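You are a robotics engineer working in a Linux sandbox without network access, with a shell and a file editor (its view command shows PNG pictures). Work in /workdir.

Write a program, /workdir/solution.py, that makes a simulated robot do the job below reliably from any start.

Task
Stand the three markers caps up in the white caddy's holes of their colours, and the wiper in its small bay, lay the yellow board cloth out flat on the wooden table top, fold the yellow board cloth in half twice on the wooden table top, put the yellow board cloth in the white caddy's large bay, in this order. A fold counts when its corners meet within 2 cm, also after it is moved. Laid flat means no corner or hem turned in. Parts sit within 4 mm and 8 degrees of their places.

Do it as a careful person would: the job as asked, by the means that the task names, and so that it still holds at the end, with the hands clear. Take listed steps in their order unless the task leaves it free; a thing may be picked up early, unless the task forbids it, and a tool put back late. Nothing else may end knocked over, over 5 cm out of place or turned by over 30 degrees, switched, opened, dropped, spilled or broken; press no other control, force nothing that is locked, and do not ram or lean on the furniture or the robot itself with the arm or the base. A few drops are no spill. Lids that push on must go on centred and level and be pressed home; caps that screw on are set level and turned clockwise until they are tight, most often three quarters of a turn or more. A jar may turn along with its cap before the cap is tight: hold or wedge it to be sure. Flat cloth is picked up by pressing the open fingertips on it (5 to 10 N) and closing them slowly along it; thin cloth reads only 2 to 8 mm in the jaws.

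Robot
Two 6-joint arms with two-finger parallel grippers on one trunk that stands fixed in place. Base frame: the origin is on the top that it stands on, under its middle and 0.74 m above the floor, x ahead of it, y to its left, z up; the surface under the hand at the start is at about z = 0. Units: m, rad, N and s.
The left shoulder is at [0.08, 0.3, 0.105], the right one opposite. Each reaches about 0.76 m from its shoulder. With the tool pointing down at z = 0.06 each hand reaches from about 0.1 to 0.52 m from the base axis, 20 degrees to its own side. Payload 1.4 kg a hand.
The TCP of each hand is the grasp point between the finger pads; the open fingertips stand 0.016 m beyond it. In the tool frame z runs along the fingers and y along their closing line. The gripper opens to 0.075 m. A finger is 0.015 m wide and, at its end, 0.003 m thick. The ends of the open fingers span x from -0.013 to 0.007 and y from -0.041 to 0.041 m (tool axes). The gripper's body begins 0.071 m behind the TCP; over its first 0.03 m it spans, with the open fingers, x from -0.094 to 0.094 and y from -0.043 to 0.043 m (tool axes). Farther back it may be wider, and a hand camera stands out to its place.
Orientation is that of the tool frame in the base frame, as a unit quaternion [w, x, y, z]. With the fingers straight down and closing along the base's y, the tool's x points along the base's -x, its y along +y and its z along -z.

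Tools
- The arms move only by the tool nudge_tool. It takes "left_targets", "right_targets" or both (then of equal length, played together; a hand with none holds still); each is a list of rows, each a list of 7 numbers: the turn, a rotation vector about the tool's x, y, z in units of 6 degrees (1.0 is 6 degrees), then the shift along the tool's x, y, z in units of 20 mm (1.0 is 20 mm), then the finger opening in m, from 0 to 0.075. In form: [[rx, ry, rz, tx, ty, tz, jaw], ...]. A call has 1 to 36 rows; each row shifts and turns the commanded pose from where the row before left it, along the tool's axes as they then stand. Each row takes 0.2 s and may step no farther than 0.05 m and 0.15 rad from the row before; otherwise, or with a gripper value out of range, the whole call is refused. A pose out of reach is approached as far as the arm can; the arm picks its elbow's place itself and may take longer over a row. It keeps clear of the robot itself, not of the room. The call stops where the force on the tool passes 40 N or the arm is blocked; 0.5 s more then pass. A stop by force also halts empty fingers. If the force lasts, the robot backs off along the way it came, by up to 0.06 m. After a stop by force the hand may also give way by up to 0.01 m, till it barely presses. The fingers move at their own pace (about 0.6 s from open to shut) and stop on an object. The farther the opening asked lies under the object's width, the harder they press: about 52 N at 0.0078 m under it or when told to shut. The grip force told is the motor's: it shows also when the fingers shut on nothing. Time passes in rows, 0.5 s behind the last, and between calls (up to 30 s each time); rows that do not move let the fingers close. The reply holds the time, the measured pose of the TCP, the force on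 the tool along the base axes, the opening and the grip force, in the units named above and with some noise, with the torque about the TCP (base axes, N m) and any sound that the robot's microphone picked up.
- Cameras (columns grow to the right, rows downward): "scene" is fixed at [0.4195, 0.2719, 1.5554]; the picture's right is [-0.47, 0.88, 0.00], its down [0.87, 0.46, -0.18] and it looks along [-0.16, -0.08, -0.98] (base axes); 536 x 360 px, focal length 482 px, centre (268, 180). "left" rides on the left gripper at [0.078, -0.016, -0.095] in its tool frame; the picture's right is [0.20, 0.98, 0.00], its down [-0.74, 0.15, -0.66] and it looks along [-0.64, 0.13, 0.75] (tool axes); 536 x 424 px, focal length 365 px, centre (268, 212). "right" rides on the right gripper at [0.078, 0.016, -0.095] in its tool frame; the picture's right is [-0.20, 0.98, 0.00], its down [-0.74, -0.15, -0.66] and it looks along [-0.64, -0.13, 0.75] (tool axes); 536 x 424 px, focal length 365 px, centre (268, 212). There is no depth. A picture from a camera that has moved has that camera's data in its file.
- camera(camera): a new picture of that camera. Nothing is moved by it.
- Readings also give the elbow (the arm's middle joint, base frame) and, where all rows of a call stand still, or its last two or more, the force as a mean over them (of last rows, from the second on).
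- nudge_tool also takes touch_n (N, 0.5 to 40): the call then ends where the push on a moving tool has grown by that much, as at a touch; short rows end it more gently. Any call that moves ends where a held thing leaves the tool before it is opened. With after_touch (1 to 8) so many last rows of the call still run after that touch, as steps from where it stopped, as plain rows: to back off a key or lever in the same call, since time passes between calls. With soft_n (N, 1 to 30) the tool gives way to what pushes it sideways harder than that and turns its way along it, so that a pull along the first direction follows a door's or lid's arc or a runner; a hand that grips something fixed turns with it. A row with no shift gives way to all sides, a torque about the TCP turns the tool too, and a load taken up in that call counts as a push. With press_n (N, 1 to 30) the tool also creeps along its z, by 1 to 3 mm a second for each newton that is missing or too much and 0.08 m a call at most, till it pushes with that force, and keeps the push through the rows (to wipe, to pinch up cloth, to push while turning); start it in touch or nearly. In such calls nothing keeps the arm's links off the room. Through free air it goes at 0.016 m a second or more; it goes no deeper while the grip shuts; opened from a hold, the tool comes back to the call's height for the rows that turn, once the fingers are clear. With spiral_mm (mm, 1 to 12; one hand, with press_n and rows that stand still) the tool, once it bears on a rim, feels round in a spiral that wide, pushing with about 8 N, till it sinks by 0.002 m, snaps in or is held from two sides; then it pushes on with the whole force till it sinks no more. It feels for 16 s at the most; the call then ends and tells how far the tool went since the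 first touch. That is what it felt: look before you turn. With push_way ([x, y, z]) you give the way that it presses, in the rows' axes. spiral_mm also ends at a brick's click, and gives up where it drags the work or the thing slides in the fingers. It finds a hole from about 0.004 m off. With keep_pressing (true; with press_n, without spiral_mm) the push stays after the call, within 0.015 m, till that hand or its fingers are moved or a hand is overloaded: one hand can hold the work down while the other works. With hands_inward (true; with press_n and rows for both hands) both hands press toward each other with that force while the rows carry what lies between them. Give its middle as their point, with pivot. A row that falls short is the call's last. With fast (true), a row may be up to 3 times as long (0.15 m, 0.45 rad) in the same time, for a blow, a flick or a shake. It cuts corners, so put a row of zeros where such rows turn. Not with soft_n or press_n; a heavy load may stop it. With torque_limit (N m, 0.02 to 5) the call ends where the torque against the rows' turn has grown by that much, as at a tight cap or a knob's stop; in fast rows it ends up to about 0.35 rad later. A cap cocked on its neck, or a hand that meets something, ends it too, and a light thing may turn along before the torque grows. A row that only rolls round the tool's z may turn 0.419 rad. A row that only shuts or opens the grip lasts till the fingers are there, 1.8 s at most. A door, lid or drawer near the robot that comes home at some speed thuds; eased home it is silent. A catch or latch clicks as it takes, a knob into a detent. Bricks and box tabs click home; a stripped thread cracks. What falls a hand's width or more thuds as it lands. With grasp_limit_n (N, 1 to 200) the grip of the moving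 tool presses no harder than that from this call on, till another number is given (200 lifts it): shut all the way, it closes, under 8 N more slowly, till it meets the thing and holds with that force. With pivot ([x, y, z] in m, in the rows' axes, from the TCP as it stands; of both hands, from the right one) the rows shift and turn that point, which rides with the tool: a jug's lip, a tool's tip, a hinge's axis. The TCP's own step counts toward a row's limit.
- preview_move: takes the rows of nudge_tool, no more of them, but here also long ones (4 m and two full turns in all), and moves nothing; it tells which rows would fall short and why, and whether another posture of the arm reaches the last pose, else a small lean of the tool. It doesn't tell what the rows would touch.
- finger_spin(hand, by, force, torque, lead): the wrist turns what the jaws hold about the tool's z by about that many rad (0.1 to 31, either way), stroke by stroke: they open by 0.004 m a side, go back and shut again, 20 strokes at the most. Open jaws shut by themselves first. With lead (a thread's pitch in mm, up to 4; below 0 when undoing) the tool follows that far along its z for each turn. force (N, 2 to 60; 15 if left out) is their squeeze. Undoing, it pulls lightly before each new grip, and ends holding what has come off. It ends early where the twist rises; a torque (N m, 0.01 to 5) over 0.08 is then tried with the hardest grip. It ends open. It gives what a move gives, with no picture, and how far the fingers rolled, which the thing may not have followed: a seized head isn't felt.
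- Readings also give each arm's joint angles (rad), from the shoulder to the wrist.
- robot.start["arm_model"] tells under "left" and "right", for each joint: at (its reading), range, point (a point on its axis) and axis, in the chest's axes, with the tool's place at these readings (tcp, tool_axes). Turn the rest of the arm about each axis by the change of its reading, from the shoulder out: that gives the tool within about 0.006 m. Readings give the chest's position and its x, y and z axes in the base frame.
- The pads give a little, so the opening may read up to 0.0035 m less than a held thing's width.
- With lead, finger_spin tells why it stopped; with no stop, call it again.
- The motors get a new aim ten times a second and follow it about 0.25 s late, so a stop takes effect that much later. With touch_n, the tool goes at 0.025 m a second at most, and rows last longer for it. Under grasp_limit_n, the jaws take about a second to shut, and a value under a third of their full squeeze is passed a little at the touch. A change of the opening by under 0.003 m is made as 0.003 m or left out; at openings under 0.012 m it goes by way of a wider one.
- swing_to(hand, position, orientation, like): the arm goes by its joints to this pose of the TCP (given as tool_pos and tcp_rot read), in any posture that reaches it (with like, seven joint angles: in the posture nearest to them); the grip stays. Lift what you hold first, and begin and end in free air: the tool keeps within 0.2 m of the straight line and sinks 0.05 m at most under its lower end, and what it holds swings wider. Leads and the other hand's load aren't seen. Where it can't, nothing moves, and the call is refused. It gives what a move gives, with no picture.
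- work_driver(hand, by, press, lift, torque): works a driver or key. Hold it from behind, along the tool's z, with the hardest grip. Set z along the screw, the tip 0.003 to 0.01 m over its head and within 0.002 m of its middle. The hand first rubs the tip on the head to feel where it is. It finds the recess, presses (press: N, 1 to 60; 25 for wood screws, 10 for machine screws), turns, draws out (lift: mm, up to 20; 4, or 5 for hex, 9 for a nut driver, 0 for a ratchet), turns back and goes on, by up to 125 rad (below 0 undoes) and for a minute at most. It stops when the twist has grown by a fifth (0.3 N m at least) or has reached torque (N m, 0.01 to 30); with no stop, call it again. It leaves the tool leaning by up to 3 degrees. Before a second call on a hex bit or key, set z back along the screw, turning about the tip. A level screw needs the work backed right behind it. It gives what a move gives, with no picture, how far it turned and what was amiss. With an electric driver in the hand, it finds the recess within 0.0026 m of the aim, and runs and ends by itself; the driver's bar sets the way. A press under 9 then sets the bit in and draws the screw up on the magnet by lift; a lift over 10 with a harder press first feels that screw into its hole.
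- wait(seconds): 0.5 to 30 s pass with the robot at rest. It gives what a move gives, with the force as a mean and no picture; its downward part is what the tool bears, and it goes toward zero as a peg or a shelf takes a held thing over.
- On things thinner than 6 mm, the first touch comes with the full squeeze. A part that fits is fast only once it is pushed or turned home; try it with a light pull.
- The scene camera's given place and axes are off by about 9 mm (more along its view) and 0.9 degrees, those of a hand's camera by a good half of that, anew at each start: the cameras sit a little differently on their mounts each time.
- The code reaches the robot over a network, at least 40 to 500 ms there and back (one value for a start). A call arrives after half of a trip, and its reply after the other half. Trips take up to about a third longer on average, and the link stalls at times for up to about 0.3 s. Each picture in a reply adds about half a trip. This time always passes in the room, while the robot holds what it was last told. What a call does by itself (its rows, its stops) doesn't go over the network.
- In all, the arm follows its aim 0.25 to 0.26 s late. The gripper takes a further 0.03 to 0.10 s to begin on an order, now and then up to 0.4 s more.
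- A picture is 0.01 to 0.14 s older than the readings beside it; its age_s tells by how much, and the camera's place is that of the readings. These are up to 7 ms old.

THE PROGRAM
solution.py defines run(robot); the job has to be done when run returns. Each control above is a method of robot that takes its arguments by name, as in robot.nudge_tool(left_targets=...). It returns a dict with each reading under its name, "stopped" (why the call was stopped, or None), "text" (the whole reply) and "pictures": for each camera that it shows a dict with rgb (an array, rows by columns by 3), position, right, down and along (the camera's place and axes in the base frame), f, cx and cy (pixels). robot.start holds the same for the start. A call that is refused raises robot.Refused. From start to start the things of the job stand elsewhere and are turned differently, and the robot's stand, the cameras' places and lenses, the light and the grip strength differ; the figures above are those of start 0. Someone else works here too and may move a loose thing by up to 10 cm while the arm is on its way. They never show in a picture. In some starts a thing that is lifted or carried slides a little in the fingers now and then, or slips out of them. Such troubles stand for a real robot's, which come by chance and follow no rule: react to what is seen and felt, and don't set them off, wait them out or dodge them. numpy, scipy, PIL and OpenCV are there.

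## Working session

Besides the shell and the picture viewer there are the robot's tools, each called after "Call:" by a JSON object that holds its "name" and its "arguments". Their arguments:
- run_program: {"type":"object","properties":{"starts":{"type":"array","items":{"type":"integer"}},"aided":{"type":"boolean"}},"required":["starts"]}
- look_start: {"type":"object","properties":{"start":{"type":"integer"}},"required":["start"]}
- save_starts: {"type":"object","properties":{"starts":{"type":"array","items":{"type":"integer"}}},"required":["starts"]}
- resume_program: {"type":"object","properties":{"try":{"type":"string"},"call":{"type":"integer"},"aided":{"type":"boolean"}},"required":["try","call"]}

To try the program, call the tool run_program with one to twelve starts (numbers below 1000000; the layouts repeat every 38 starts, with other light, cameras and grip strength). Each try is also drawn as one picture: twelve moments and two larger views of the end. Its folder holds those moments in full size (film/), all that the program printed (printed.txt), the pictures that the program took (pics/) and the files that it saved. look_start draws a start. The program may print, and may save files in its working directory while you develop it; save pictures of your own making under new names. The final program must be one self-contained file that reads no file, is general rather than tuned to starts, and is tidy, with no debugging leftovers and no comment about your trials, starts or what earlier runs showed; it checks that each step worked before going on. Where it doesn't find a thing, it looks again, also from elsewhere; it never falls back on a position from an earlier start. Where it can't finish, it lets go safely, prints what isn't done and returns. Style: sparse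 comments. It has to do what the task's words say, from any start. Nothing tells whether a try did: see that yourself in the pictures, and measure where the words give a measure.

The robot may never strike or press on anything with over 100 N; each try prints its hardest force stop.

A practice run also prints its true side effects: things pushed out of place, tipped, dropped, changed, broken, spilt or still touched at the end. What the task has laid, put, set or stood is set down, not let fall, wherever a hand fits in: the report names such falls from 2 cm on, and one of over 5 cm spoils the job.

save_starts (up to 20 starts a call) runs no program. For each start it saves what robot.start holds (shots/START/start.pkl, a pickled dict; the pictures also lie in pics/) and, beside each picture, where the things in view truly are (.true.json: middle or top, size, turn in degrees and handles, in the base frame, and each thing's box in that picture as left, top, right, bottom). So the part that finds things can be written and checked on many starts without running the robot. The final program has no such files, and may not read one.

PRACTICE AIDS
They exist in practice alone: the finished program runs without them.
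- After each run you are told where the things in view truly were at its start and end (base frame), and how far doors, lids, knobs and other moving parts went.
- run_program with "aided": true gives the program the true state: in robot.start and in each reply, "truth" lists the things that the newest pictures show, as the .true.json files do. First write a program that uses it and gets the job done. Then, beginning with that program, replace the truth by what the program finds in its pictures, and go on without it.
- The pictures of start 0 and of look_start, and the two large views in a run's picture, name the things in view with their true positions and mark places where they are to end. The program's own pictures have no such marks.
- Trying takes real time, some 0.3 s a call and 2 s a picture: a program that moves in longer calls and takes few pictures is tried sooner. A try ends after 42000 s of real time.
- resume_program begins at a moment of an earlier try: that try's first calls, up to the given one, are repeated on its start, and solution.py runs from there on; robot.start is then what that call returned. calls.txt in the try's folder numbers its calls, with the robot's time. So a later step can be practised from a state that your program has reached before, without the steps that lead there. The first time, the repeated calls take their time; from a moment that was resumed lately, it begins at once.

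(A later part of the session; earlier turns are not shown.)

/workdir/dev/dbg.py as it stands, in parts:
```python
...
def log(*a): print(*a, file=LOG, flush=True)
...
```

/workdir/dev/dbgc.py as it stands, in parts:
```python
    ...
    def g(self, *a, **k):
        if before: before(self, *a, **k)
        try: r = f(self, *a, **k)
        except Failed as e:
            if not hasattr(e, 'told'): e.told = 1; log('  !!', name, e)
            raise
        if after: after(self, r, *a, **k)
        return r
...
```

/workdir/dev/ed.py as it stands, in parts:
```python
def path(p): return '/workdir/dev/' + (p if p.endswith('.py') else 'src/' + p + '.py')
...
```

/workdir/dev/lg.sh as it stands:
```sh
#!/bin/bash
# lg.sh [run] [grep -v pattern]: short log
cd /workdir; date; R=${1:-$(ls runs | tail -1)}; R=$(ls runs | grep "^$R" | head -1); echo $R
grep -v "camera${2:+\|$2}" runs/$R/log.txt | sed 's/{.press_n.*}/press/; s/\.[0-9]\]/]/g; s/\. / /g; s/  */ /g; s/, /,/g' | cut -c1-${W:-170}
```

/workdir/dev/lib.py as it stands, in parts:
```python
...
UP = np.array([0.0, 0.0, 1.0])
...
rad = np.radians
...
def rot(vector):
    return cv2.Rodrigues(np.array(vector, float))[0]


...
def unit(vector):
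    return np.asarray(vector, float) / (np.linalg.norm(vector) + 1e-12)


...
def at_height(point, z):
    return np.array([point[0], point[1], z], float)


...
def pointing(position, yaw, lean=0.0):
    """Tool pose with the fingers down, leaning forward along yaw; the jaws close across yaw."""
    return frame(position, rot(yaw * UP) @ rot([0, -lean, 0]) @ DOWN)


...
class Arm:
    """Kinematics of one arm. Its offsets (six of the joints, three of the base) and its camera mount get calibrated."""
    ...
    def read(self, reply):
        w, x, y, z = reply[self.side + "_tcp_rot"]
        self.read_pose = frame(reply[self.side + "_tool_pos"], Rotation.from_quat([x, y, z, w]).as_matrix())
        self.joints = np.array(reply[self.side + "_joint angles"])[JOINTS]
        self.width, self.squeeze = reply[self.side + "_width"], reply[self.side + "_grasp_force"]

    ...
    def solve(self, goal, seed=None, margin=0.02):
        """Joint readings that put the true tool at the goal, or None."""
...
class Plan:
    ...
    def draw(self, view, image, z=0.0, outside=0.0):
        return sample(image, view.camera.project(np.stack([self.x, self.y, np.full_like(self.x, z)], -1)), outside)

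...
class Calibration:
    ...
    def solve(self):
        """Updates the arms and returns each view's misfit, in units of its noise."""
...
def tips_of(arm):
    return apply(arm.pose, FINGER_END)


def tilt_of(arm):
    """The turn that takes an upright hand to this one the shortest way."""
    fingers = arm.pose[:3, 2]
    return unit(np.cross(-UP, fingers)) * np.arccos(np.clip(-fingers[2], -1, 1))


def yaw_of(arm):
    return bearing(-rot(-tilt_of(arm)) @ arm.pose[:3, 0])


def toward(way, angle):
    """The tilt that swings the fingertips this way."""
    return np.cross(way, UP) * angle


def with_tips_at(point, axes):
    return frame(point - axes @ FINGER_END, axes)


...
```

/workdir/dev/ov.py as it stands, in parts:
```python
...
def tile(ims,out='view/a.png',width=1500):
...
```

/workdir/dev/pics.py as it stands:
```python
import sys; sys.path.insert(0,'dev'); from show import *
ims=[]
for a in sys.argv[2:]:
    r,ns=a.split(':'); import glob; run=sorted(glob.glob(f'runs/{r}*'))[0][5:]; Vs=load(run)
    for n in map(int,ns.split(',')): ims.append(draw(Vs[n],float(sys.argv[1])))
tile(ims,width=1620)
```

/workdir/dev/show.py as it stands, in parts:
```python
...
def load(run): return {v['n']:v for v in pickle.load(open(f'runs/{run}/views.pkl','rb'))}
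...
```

View /workdir/view/a.png

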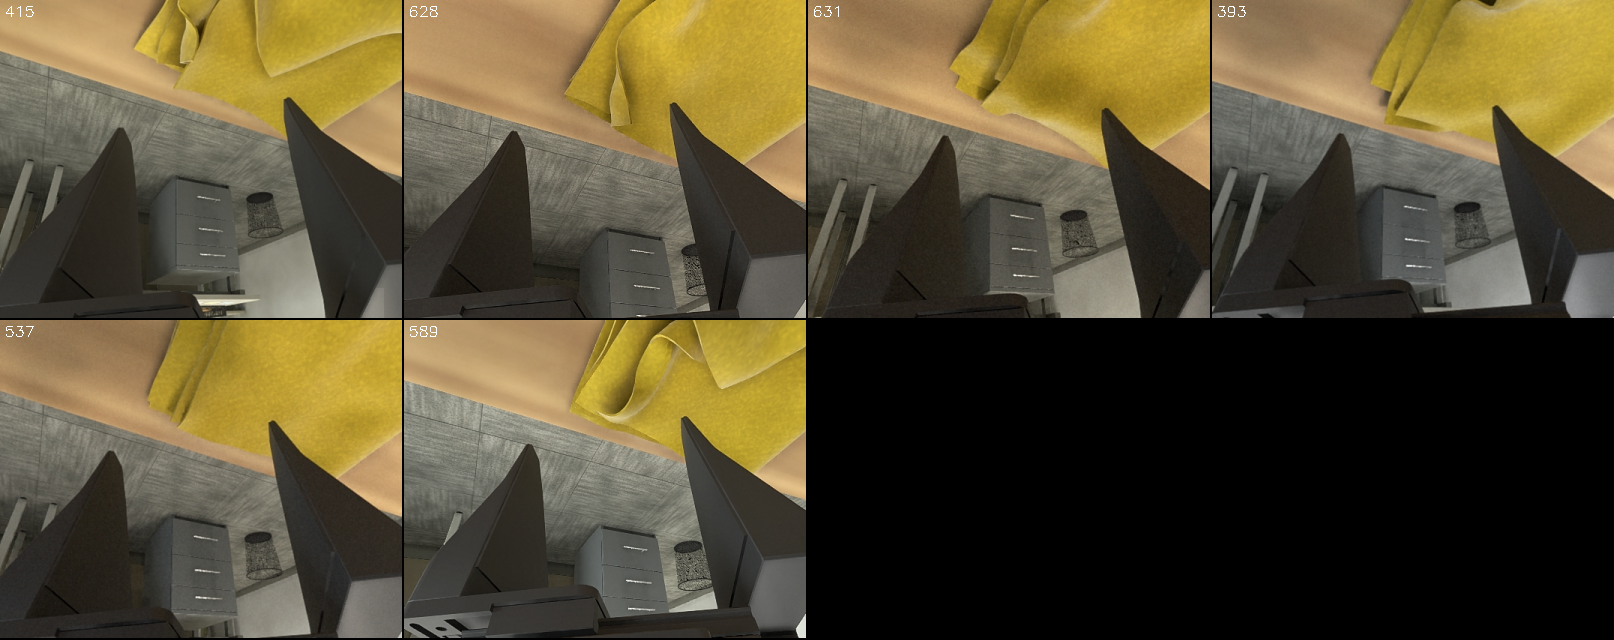

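```bash
cd /workdir; for s in 69 68 59; do sed -n '/== fold_again/,/RESULT/p' runs/060_start$s/log.txt | grep "camera left" | awk '{printf "%s,", $1}'; echo; done; dev/lg.sh 060_start69 | sed -n '/== fold_again/,/RESULT/p' | cut -c1-150
```

```text
557,563,565,569,573,576,579,
505,511,513,517,521,524,527,
383,389,391,395,399,402,405,
== fold_again call 554 12:42:32
555 t990.5 r1 [ 259.1 -282.6 140] w74.9 g0 f1 roll-0.1 
556 t993.0 l8 [438.8 258.1 49] w30.8 g0 f0 roll-4.3 
 sight [433,262,0] [0,0,0]
 TRUTH hover [[[477,-30,5],[487,260,11],[492,262,9],[483,-31,1]],0.52,0.012]
559 t996.2 l4 [434.4 255.2 16] w30.8 g0 f4 roll-4.5 
560 t997.6 l2 [434.4 255.3 16] w30.8 g0 f6 roll-4.5 press 
561 t999.6 l1 [433.3 254.2 17] w2.0 g50 f7 roll-5.1 press 
562 t1001.1 l3 [432.8 247.5 34] w2.0 g50 f-1 roll-5.0 
 TRUTH closed [[[478,-21,6],[483,253,33],[483,267,10],[484,-23,1]],0.49,0.037]
 pressed [[432,262,0]]
SCOOP {'kind': 'fold_again','arm': 'l','n': 563,'depth': 23,'gap': 8,'tilt': 4.7,'follow': 0,'io': 0.06,'lean': 0,'true_tilt': 4.5,'true_gap': 8.0,'z'
564 t1003.6 l4 [431.1 194.4 90] w2.0 g51 f-3 roll-0.2 
 SWING fold_again [('l',565,[428,194,75],[429,193,72])]
 TRUTH swing [[[478,-21,6],[481,191,90],[483,212,79],[484,-23,1]],0.42,0.093]
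 apex [482 -22]
 apex False
568 t1007.4 l4 [428.9 130.9 116] w2.0 g50 f-2 roll-0.7 
 SWING fold_again [('l',569,[426,131,101],[426,131,100])]
 TRUTH swing [[[478,-21,6],[478,129,116],[477,141,112],[484,-23,1]],0.34,0.118]
 TRUTH halfway [[[478,-21,6],[478,129,116],[477,141,112],[484,-23,1]],0.34,0.118]
 cover 0.00
572 t1011.2 l4 [425.6 75.3 94] w2.0 g50 f1 roll-1.0 
 SWING fold_again [('l',573,[423,75,79],[424,74,78])]
 TRUTH swing [[[478,-21,6],[475,73,92],[476,84,84],[484,-23,1]],0.3,0.096]
575 t1014.5 l5 [425.2 0.3 31] w2.0 g50 f-1 roll-0.7 
 SWING fold_again [('l',576,[422,0,16],[420,1,11])]
 TRUTH swing [[[478,-26,6],[473,0,33],[465,5,37],[484,-28,1]],0.26,0.037]
578 t1016.9 l1 [423.8 -0.4 30] w2.0 g50 f3 roll-0.2 
 SWING fold_again [('l',579,[421,0,14],[420,1,11])]
 TRUTH swing [[[478,-26,5],[472,-1,33],[463,4,36],[484,-28,1]],0.26,0.036]
581 t1020.0 l1 [423.6 0.1 32] w13.0 g0 f1 roll-0.2 
582 t1021.7 l1 [422.8 -8 22] w40.1 g1 f4 roll-0.8 
583 t1023.3 l3 [421.3 -21.6 66] w40.0 g0 f1 roll-3.9 
 TRUTH RESULT fold_again [[[477,-27,6],[471,-28,6],[463,-18,18],[484,-28,1]],0.26,0.033]
```

```bash
cd /workdir; python3 dev/pics.py 0.6 060_start69:557,563,565,579,586 060_start68:505,511,513,527,534 060_start59:383,389,391,405,412
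```

```text
(no output)
```

View /workdir/view/a.png

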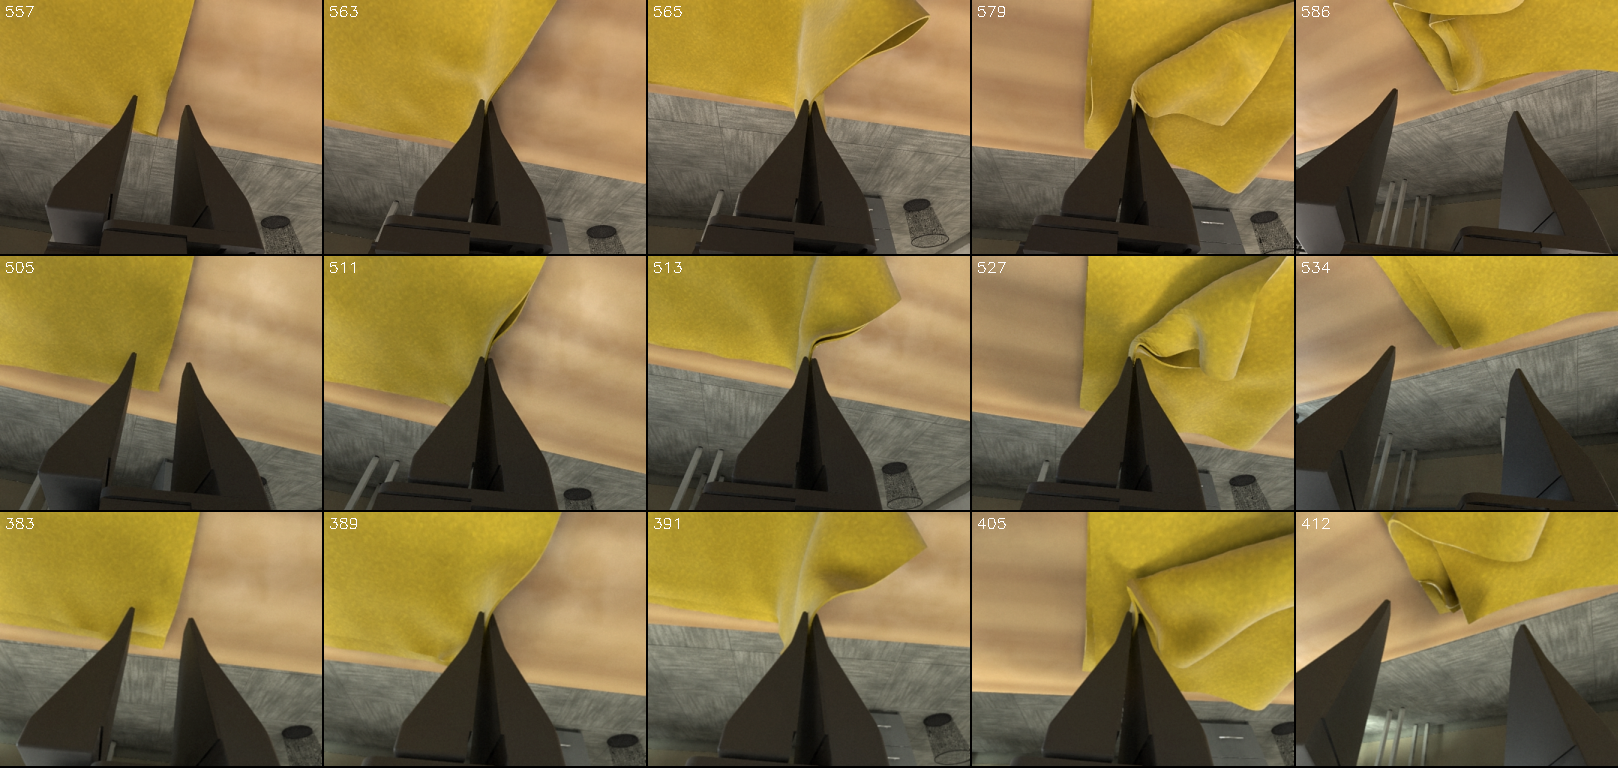

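```bash
cd /workdir; for s in 62 66 67 68; do echo S$s; grep -B14 "slipped out" runs/060_start$s/log.txt | grep -v "camera\|hanging\|sight\|pressed\|TRUTH closed\|TRUTH hover" | sed 's/{.press_n.*}/press/; s/\.[0-9]\]/]/g; s/\. / /g; s/  */ /g; s/, /,/g' | grep -v "^--" | cut -c1-215 | awk '/slipped/{for(i=n-3;i<n;i++)print a[i]; print "";n=0;next}{a[n++]=$0}'; done; dev/lg.sh 060_start58 | sed -n '/== spread call 273/,$p' | head -48
```

```text
S62
438 t834.5 l17 [570.8 302.9 351] w2.0 g53 f0 roll-0.3 r17 [530.5 44.5 330] w1.6 g18 f-4 roll-29.4 
 TRUTH high [[[521,187,70],[535,53,326],[584,264,154],[527,329,236]],0.21,0.326]
440 t839.8 l16 [393.6 317 95] w2.0 g53 f2 roll-0.2 r16 [342.8 64.2 95 ] w0.0 g0 f0 roll-4.9 stopped in row 12 (right hand): the held thing left the tool; the comm 

S66
SCOOP {'kind': 'spread','arm': 'r','n': 486,'depth': 21,'gap': 8,'tilt': 2.8,'follow': 0.0,'io': -0.75,'lean': 25,'true_tilt': 2.6,'true_gap': 10.4,'z': 0.9,'w': 1.5,'held': True}
== lay call 486 12:16:11
487 t716.7 l13 [533.4 233.3 345] w1.9 g52 f3 roll37.3 r13 [532.1 23 353] w0.6 g50 f-1 roll-36.2 

S67
SCOOP {'kind': 'unfurl','arm': 'l','n': 156,'depth': 21,'gap': 8,'tilt': 2.8,'follow': 0.0,'io': -0.76,'lean': 0,'true_tilt': 2.8,'true_gap': 7.2,'z': -0.2,'w': 1.7,'held': True}
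== lay call 156 11:41:30
157 t302.3 l17 [541.6 234.3 364] w0.3 g55 f-1 roll-43.3 r17 [539.3 35.9 349] w1.7 g28 f-6 roll-30.8 

SCOOP {'kind': 'spread','arm': 'r','n': 284,'depth': 21,'gap': 8,'tilt': 2.8,'follow': 0.0,'io': -0.82,'lean': 33,'true_tilt': 2.4,'true_gap': 11.1,'z': 1.9,'w': 2.0,'held': True}
== lay call 284 11:58:52
285 t521.0 l13 [432.7 234.6 277 ] w0.3 g54 f-1 roll20.5 r13 [440.8 28.1 275] w1.7 g54 f0 roll-20.0 right hand out of reach,approached as far as the arm can: row 7 (row 7: joint 4 at its end (1 is at the shoulder); s

303 t553.8 l3 [450.3 114.2 38] w1.7 g54 f-2 roll-3.7 
SCOOP {'kind': 'unfurl','arm': 'l','n': 304,'depth': 28,'gap': 8,'tilt': 3.5,'follow': 0.0,'io': 0.42,'lean': 0,'true_tilt': 3.6,'true_gap': 7.8,'z': 0.3,'w': 1.7,'held': True}
305 t558.5 l17 [349.5 126.1 595] w0.3 g54 f-5 roll-0.2 

S68
SCOOP {'kind': 'unfurl','arm': 'l','n': 306,'depth': 25,'gap': 8,'tilt': 2.8,'follow': 0.0,'io': -0.88,'lean': 0,'true_tilt': 2.7,'true_gap': 6.9,'z': 0.5,'w': 2.0,'held': True}
== lay call 306 11:54:12
307 t504.9 l16 [538.6 239.3 348] w1.8 g56 f-2 roll-39.7 r16 [539.3 27.1 350 ] w0.9 g56 f0 roll-31.3 

 closed_on 41 lean 116 1
 TRUTH caught [[[351,163,490],[399,158,523],[397,145,559],[341,130,476]],0.11,0.615]
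577 t889.1 l16 [505.4 272 343] w3.7 g56 f-0 roll-2.6 r16 [484 86.9 337] w0.9 g56 f3 roll-25.8 left hand out of reach,approached as far as the arm can: row 14 (row 14: joint 4 at its end (1 is at the shoulder); short

== spread call 273 11:49:47
274 t458.8 l14 [460 280 50] w29.0 g0 f1 roll-2.8 r14 [488.1 44.6 39] w29.2 g0 f0 roll2.8 
 sight [466,269,0] [1,0,0]
 sight [488,67,0] [-3,0,0]
 TRUTH hover [[[217,-20,1],[508,12,-1],[474,304,1],[217,241,28]],0.98,0.028]
278 t461.7 l4 [463 272.8 16] w29.0 g0 f6 roll-2.8 r4 [480.9 58.9 13] w29.2 g1 f1 roll2.9 
279 t463.1 l2 [462.8 272.8 16] w29.0 g0 f6 roll-2.6 r2 [480.3 59.5 14 ] w29.2 g0 f3 roll2.5 press 
280 t465.4 l1 [462 272.5 16] w1.8 g51 f8 roll-2.7 r1 [491.4 65 13] w2.0 g51 f6 roll-0.7 press 
281 t466.9 l3 [453.2 271.9 32] w1.8 g51 f-1 roll-3.8 r3 [475.1 62.7 24] w2.0 g51 f-0 roll2.5 
 TRUTH closed [[[245,-29,1],[504,35,21],[476,290,19],[234,236,28]],0.88,0.028]
 pressed [[467,271,0],[485,66,0]]
SCOOP {'kind': 'spread','arm': 'l','n': 283,'depth': 21,'gap': 8,'tilt': 2.8,'follow': 0.0,'io': -0.98,'lean': 17,'true_tilt': 2.6,'true_gap': 9.6,'z': 0.2,'w': 1.8,'held
SCOOP {'kind': 'spread','arm': 'r','n': 283,'depth': 21,'gap': 8,'tilt': 2.8,'follow': 0.0,'io': -0.82,'lean': 33,'true_tilt': 2.5,'true_gap': 8.9,'z': -1.0,'w': 2.0,'hel
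== lay call 283 11:50:36
284 t471.0 l13 [476.2 236.1 354] w1.6 g50 f-6 roll33.9 r13 [466.8 23.7 350 ] w2.0 g51 f1 roll-29.2 right hand out of reach,approached as far as the arm can: row 11 (row 1
285 t472.4 l3 [533.9 238.5 353] w1.6 g51 f-5 roll38.3 r3 [536.5 25.5 348] w2.0 g51 f1 roll-36.8 
 TRUTH high [[[538,-30,74],[553,-9,354],[558,256,336],[516,230,67]],0.11,0.354]
 !! carry the right hand cannot reach [0.55 0.03 0.31]
== set_down call 286 11:51:15
 !! carry the right hand cannot reach [0.52 0.04 0.34]
287 t474.6 l1 [536.1 237.9 356] w39.8 g0 f-1 roll38.8 r1 [538 23.3 349] w40.0 g0 f2 roll-37.1 
 !! carry the right hand cannot reach [0.55 0.03 0.37]
288 t477.4 l12 [409.3 265.3 232] w74.7 g0 f-4 roll19.6 r12 [370.2 114.8 198] w75.1 g0 f-2 roll-7.7 stopped in row 9 (left hand): the arm was blocked (hand on the other a 
289 t480.8 r12 [ 256.7 -285.5 143] w75.1 g0 f2 roll0.9 
290 t482.7 l6 [256 264.5 127] w74.7 g0 f-3 roll-0.5 
291 t485.5 r10 [169.9 -14.4 125] w75.1 g0 f-2 roll0.1 
294 t489.6 l13 [379.6 258.7 126 ] w74.7 g0 f-1 roll0.2 r13 [378.3 -16 125] w75.1 g0 f-3 roll-0.2 
298 t492.6 l4 [278.7 241.5 124] w74.7 g0 f1 roll0.4 
301 t495.5 l6 [273.9 378.3 123] w74.7 g0 f2 roll-0.6 
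304 t498.5 l7 [186.4 483.2 125] w74.7 g0 f1 roll-0.1 
307 t503.3 l16 [212.2 125.7 125] w74.7 g0 f0 roll0.2 
310 t508.8 l20 [ 82.4 527.5 125] w74.7 g0 f1 roll0.1 
313 t511.4 l5 [104 421.7 125 ] w74.7 g0 f2 roll-0.1 
316 t514.7 l9 [187.8 322.6 123 ] w74.7 g0 f-1 roll0.3 
319 t518.3 l10 [143.5 200 125 ] w74.7 g0 f-1 roll-0.1 
322 t521.9 r9 [ 260.3 -282.2 138] w75.1 g0 f2 roll-0.2 
323 t523.8 l6 [247.2 34.1 127] w74.7 g0 f-2 roll-0.1 
326 t526.6 l6 [354.1 161.1 123] w74.7 g0 f1 roll0.4 
329 t529.5 l6 [384 330.6 121] w74.7 g0 f1 roll0.1 
332 t532.3 l6 [326.3 485.1 124] w74.7 g0 f1 roll-0.1 
335 t535.6 l8 [191.8 591.9 158] w74.7 g0 f-1 roll0.4 stopped in row 8 (left hand): the force on the tool passed its limit a 
336 t537.2 l4 [188 593.3 154 ] w74.7 g0 f19 roll2.3 
 !! search the cloth was not found
== put_back call 338 11:53:59
339 t539.1 l1 [187.7 593.2 154 ] w74.9 g0 f16 roll2.4 
== set_down call 339 11:54:02
340 t540.3 l1 [183.3 595.1 154] w40.0 g1 f16 roll3.9 r1 [ 259.8 -282.5 138] w40.0 g0 f0 roll-0.3 
341 t541.6 l3 [194.8 596.9 168 ] w39.8 g0 f-1 roll-0.2 r3 [ 259 -282.2 187] w40.0 g0 f-2 roll-0.2 
```

```bash
cd /workdir; for s in 62 66 67 68; do echo S$s; grep -A9 "slipped out" runs/060_start$s/log.txt | grep -v "camera\|hanging\|sight\|pressed" | sed 's/{.press_n.*}/press/; s/\.[0-9]\]/]/g; s/\. / /g; s/  */ /g; s/, /,/g' | grep -v "^--" | cut -c1-135 | grep -v "w7[45]"; done; python3 - <<'EOF'
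import re,glob,collections
c=collections.Counter()
for d in glob.glob('runs/0[56]*_start*/log.txt'):
    for l in open(d):
        for m in re.finditer(r'\] w(-?[\d.]+) g(\d+)',l):
            if float(m[1])<1.3 and int(m[2])>4: c[m[1]]+=1
print(sorted(c.items()))
EOF
```

```text
S62
 !! carry the cloth slipped out
== set_down call 440 12:31:16
442 t846.7 l12 [234.2 123.2 53] w2.0 g54 f1 roll-0.1 
443 t848.0 l1 [233.8 123.5 53] w40.0 g0 f-0 roll-0.1 r1 [ 260.2 -281.4 142] w39.8 g0 f0 roll0.2 
444 t849.5 l3 [231.7 123.5 102 ] w40.0 g0 f-2 roll0.1 r3 [ 258.8 -282.2 189] w39.8 g0 f-2 roll0.1 
S66
 !! carry the cloth slipped out
== set_down call 487 12:16:43
489 t725.1 l20 [239.5 128.6 57] w1.9 g52 f1 roll2.4 
490 t726.2 l1 [239 128.7 57] w39.7 g0 f0 roll2.3 r1 [ 267.4 -282.4 139] w39.7 g0 f1 roll0.2 
491 t727.4 l3 [237.5 131 103] w39.7 g0 f-2 roll1.8 r3 [ 264.9 -282.5 187] w39.7 g0 f-2 roll0.2 
S67
 !! carry the cloth slipped out
== set_down call 157 11:42:14
159 t310.5 r19 [245.2 124.8 61] w1.7 g28 f-0 roll-3.5 
160 t311.7 l1 [196.4 440.4 143] w39.9 g0 f1 roll1.4 r1 [244.7 124.8 61] w39.6 g0 f-0 roll-3.4 
161 t313.1 l3 [194.1 440.3 191] w39.9 g0 f-2 roll1.5 r3 [244.4 123.2 101] w39.6 g0 f-2 roll-4.5 
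 !! carry the cloth slipped out
== set_down call 285 11:59:16
287 t529.5 r14 [237.1 123.8 57] w1.7 g54 f2 roll-3.3 
288 t530.7 l1 [204.9 440.6 136] w39.9 g0 f2 roll-0.7 r1 [236.6 123.8 57] w39.9 g0 f0 roll-3.0 
289 t532.1 l3 [203.7 439.3 184 ] w39.9 g0 f-2 roll-0.7 r3 [235.5 120.7 96] w39.9 g0 f-2 roll-4.2 
 !! carry the cloth slipped out
== set_down call 305 12:02:32
306 t559.9 l1 [347.5 127 599] w40.3 g0 f1 roll0.1 r1 [ 261.5 -282.8 138] w39.9 g0 f0 roll-0.0 
307 t561.3 l3 [345.2 126.8 647] w40.3 g0 f2 roll-0.1 r3 [ 260.6 -282.2 186] w39.9 g0 f-4 roll-0.0 
 TRUTH high [[[463,-15,2],[340,80,1],[236,132,1],[471,223,15]],0.4,0.031]
S68
 !! carry the cloth slipped out
== set_down call 307 11:55:08
309 t513.3 l20 [245.5 118.8 52] w1.8 g56 f1 roll-1.0 
310 t514.6 l1 [244.3 119.2 52] w39.8 g0 f1 roll-0.7 r1 [ 268.3 -282.5 135] w39.6 g0 f0 roll0.4 
311 t515.9 l3 [241.3 120.9 97] w39.8 g0 f-2 roll-0.0 r3 [ 264.9 -282.3 184] w39.6 g0 f-3 roll0.6 
 !! carry the cloth slipped out
== set_down call 577 12:32:22
579 t897.4 l19 [239.8 114.9 54] w3.7 g56 f0 roll-0.3 
580 t898.9 l1 [239.3 114.7 53] w39.6 g0 f0 roll-0.3 r1 [ 267.8 -281.6 137 ] w40.0 g0 f0 roll-0.0 
581 t900.2 l3 [235.4 117.2 99] w39.6 g0 f-2 roll0.3 r3 [ 264.5 -283.4 186] w40.0 g0 f-3 roll-0.1 
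 !! put_away time
== put_back call 581 12:33:43
582 t901.4 l1 [235.6 117 100] w57.6 g0 f-0 roll0.1 
== set_down call 582 12:33:47
[('0.0', 238), ('0.2', 2), ('0.3', 6), ('0.4', 15), ('0.5', 4), ('0.6', 9), ('0.7', 12), ('0.8', 5), ('0.9', 14), ('1.0', 9), ('1.1', 20), ('1.2', 16)]
```

```bash
cd /workdir; cat > /tmp/t.py <<'EOF'
import sys,pickle; sys.path.insert(0,'dev'); from lib import *
np.set_printoptions(linewidth=200, suppress=True, precision=3)
S=pickle.load(open('runs/060_start58/state286.pkl','rb')); A=Arm('right',pickle.load(open('runs/060_start58/start.pkl','rb'))); vars(A).update(S['arms']['right'])
print(np.degrees(A.joints),np.degrees(A.limits).T,tips_of(A),np.degrees(yaw_of(A)),np.degrees(tilt_of(A)))
row=np.r_[tips_of(A)-[0,0,.03],yaw_of(A),tilt_of(A)]
out, axes = unit(at_height(row, 0) - A.base), rot(row[4:]) @ pointing(UP, row[3])[:3, :3]
for lean in range(-10,60,5):
    P=with_tips_at(row[:3], rot(toward(out, rad(lean))) @ axes); j=A.solve(P,A.joints,.06); k=A.solve(P,None,.06); m=A.solve(P,A.joints,-.1)
    print(lean,j if j is None else np.degrees(j),k if k is None else np.degrees(k),m if m is None else np.degrees(m))
EOF
python3 /tmp/t.py; grep "^28[45] " runs/060_start58/log.txt | cut -c100-600
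```

```text
[ 31.112  47.727   1.719  68.01   71.792 -51.681] [[-148.  -88.    2.  -88.    2. -118.]
 [ 173.  118.  175.   88.  178.  118.]] [0.547 0.034 0.34 ] 97.30549905403188 [ 48.951 -39.507   0.   ]
-10 None None None
-5 None [ 31.234  39.264  23.111  60.095  71.973 -51.794] [ 31.234  48.534   4.134  69.802  71.973 -51.794]
0 None [ 31.173  27.079  48.903  41.446  71.804 -51.623] None
5 None [ 31.118  21.089  62.604  28.682  71.653 -51.428] None
10 None [ 31.065  17.024  73.018  17.278  71.517 -51.215] None
15 None [ 31.02   14.187  81.636   6.433  71.409 -50.983] None
20 None [ 30.984  12.383  88.917  -4.112  71.327 -50.737] None
25 None [ 30.956  11.523  95.087 -14.493  71.275 -50.48 ] None
30 None [ 30.941  11.558 100.258 -24.773  71.257 -50.217] None
35 None [ 30.929  12.491 104.411 -34.931  71.265 -49.954] None
40 None [ 30.931  14.25  107.598 -44.949  71.309 -49.693] None
45 None [ 30.943  16.787 109.777 -54.735  71.384 -49.441] None
50 None [ 30.965  20.011 110.929 -64.176  71.489 -49.202] None
55 None [ 30.997  23.805 111.04  -73.141  71.621 -48.98 ] None
9.2   right hand out of reach, approached as far as the arm can: row 11 (row 11: the arm can't take that pose from this posture; short by 0.01 m and 0.017 rad)
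8   
```

```bash
cd /workdir; cat > dev/t60.py <<'EOF'
import re,glob,sys,numpy as np
for d in sorted(glob.glob(f'runs/{sys.argv[1]}_start*')):
    txt=open(d+'/log.txt').read()
    for m in re.finditer(r'TRUTH FLAT (.*?)\n(.*?)TRUTH RESULT fold_once (.*?)\n',txt,re.S):
        C=np.array(eval(m[1])[0]); o=np.argsort(C[:,0]); order=sorted(o[:2],key=lambda k:-C[k,1])+sorted(o[2:],key=lambda k:C[k,1]); C=C[order]
        T={k:[np.array(eval(x)[0])[order] for x in re.findall(r'TRUTH %s (.*)'%k,m[2])] for k in('hover','closed','swing')}; R=np.array(eval(m[3])[0])[order]
        sw=[eval(x) for x in re.findall(r'SWING fold_once (.*)',m[2])]; pr=eval(re.findall(r'pressed (.*)',m[2])[-1]); ap=re.findall(r'apex (.*)',m[2])
        q=re.findall(r'quad [\d.]+ (\[\[.*?\]\])',txt[:m.start()])[-1]; Q=np.array(eval(q))
        for k,(n,f) in enumerate(((0,3),(1,2))):
            tips=np.array(sw[-1][k][2]); aim=np.array(sw[-1][k][3])
            print(d[-2:],'LR'[k],'quad err N',Q[n]-C[n,:2],'F',Q[f]-C[f,:2],'F drift',*[(t[f]-C[f])[:2] for t in T['swing'][:1]+T['swing'][2:4]],(R[f]-C[f])[:2],'aim-F',aim[:2]-R[f,:2],'tips-aim',tips-aim,'N-tips held',T['swing'][-1][n]-tips,'res',R[n]-tips*[1,1,0],'grip-N',np.array(pr[k][:2])-C[n,:2],'apex',[a!='False' for a in ap[2*k:2*k+2]],'ERR',(R[n]-R[f])[:2])
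EOF
python3 dev/t60.py 060 | sed 's/  */ /g; s/\[ /[/g'
```

```text
59 L quad err N [-7 -8] F [-5 -5] F drift [-2 -1] [-2 -1] [-1 -2] [0 -1] aim-F [-30 -49] tips-aim [1 -3 -1] N-tips held [8 42 16] res [13 51 3] grip-N [-9 -53] apex [True, True] ERR [-16 -1]
59 R quad err N [5 -2] F [-8 3] F drift [-8 0] [-8 0] [-7 -1] [-11 -1] aim-F [-27 51] tips-aim [5 3 1] N-tips held [7 -43 12] res [19 -41 9] grip-N [10 44] apex [True, True] ERR [-3 13]
60 L quad err N [2 -3] F [-5 -5] F drift [-8 1] [-8 1] [-4 1] [-4 1] aim-F [-32 -49] tips-aim [2 1 -3] N-tips held [6 43 18] res [20 45 7] grip-N [5 -47] apex [True, True] ERR [-10 -3]
60 R quad err N [-2 1] F [-13 3] F drift [-5 0] [-5 0] [-5 0] [-5 0] aim-F [-35 49] tips-aim [-1 -1 0] N-tips held [11 -48 6] res [15 -48 3] grip-N [-3 45] apex [True, True] ERR [-21 0]
60 L quad err N [2 -4] F [-5 -4] F drift [-7 -16] [-7 -16] [-7 -16] [-7 -15] aim-F [-27 -49] tips-aim [2 1 -2] N-tips held [13 46 13] res [20 44 16] grip-N [1 -51] apex [True, True] ERR [-5 -4]
60 R quad err N [6 -1] F [-5 2] F drift [-29 -14] [-29 -14] [-29 -14] [-28 -14] aim-F [-28 44] tips-aim [3 2 1] N-tips held [9 -38 13] res [12 -46 3] grip-N [0 43] apex [True, True] ERR [-13 0]
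61 L quad err N [-1 -7] F [-4 -5] F drift [-7 1] [-5 1] [16 0] [21 -4] aim-F [-53 -42] tips-aim [3 -3 2] N-tips held [-15 28 25] res [53 34 5] grip-N [2 -49] apex [True, True] ERR [3 -11]
61 R quad err N [2 -3] F [4 2] F drift [-11 -1] [-11 -1] [-16 1] [-22 -4] aim-F [-7 47] tips-aim [1 2 -1] N-tips held [-4 -32 -5] res [-11 -56 2] grip-N [1 42] apex [True, True] ERR [-17 -7]
64 L quad err N [-1 -2] F [-3 -2] F drift [-9 2] [-9 2] [-9 2] [-8 2] aim-F [-24 -50] tips-aim [0 -2 0] N-tips held [-28 9 12] res [11 50 13] grip-N [5 -47] apex [True, True] ERR [-13 -2]
64 R quad err N [2 -1] F [-8 0] F drift [-12 2] [-12 2] [-12 2] [-12 2] aim-F [-30 42] tips-aim [0 1 -5] N-tips held [10 -40 11] res [20 -38 6] grip-N [0 42] apex [True, True] ERR [-10 5]
65 L quad err N [-2 -10] F [-5 -3] F drift [-13 10] [-7 10] [-2 11] [2 11] aim-F [-41 -49] tips-aim [1 -3 1] N-tips held [2 21 36] res [50 28 1] grip-N [9 -53] apex [True, True] ERR [10 -24]
65 R quad err N [3 -3] F [-3 -1] F drift [-7 3] [-12 4] [-12 4] [-18 4] aim-F [-15 43] tips-aim [1 3 -4] N-tips held [-13 -35 18] res [18 -45 6] grip-N [6 41] apex [True, True] ERR [4 1]
68 L quad err N [-2 -6] F [-1 -3] F drift [-9 3] [-9 3] [-5 3] [-5 4] aim-F [-26 -50] tips-aim [1 -1 1] N-tips held [9 45 17] res [23 48 3] grip-N [11 -48] apex [True, True] ERR [-2 -3]
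68 R quad err N [4 -3] F [-9 -3] F drift [-9 2] [-9 2] [-10 2] [-11 1] aim-F [-30 38] tips-aim [2 1 -2] N-tips held [12 -43 11] res [22 -42 2] grip-N [7 41] apex [True, True] ERR [-6 -3]
69 L quad err N [0 -5] F [2 -6] F drift [-8 3] [-8 3] [-8 3] [-7 3] aim-F [-22 -48] tips-aim [1 -1 0] N-tips held [10 43 16] res [16 47 11] grip-N [-1 -51] apex [True, True] ERR [-5 -2]
69 R quad err N [5 -3] F [-7 -1] F drift [-4 4] [-4 4] [-4 4] [-4 4] aim-F [-25 45] tips-aim [2 1 -2] N-tips held [12 -41 13] res [17 -45 6] grip-N [8 41] apex [True, True] ERR [-6 1]
```

```bash
which gcc cc g++ clang tcc rustc go as ld 2>/dev/null; nproc; free -g | head -2; python3 -V; python3 -m pip list 2>/dev/null | tail -n +3 | tr -s ' ' | tr '\n' ';'
```

```text
2
               total        used        free      shared  buff/cache   available
Mem:               3           0           3           0           0           3
Python 3.13.15
```

```bash
cd /workdir; ls runs | grep -E "^0(2[7-9]|3[0-8]|4[45])" | tr '\n' ' '; python3 - <<'EOF'
import sys,glob; sys.path.insert(0,'dev'); from show import *
ims=[]
for r in ('030','035','036','037','044','045'):
    run=sorted(glob.glob(f'runs/{r}*'))[0][5:]
    try: Vs=load(run)
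    except Exception as e: print(r,e); continue
    ns=[n for n in Vs if Vs[n]['side']]; t=[x for x in Vs[max(Vs)]['truth'] or [] if 'cloth' in x['name']]
    print(r,ns,t and ((np.array(t[0]['own_corners'])*1000).astype(int).tolist(),t[0]['top_z']))
    for n in ns[-2:]: ims.append(draw(Vs[n],0.5))
tile(ims,width=1620)
EOF
```

```text
027_start3 028_start3 029_start3 030_start3 031_start3 032_start3 033_start3 034_start3 035_start3 036_start3 037_start3 038_start3 044_start3 045_start3 030 [209, 212, 214, 216, 222] ([[416, -43, 8], [417, -40, 3], [416, -37, 4], [397, -45, 1]], 0.029)
035 [209, 212, 215, 217, 220, 223] ([[428, 211, 63], [371, -8, 32], [400, 3, 72], [413, 180, 71]], 0.084)
036 [209, 212, 215, 217, 220, 223] ([[428, 222, 44], [411, -46, 6], [415, 2, 58], [418, 180, 47]], 0.068)
037 [209, 212, 215, 217, 220, 223] ([[400, 239, 16], [412, -28, 5], [412, -24, 5], [414, 213, 57]], 0.066)
044 [208, 211, 213, 215, 217, 220] ([[425, -57, 9], [418, -37, 1], [420, -35, 2], [425, -65, 1]], 0.027)
045 [208, 211, 213, 215, 217, 220] ([[376, 63, 13], [415, -43, 4], [417, -40, 5], [411, -32, 10]], 0.048)
```

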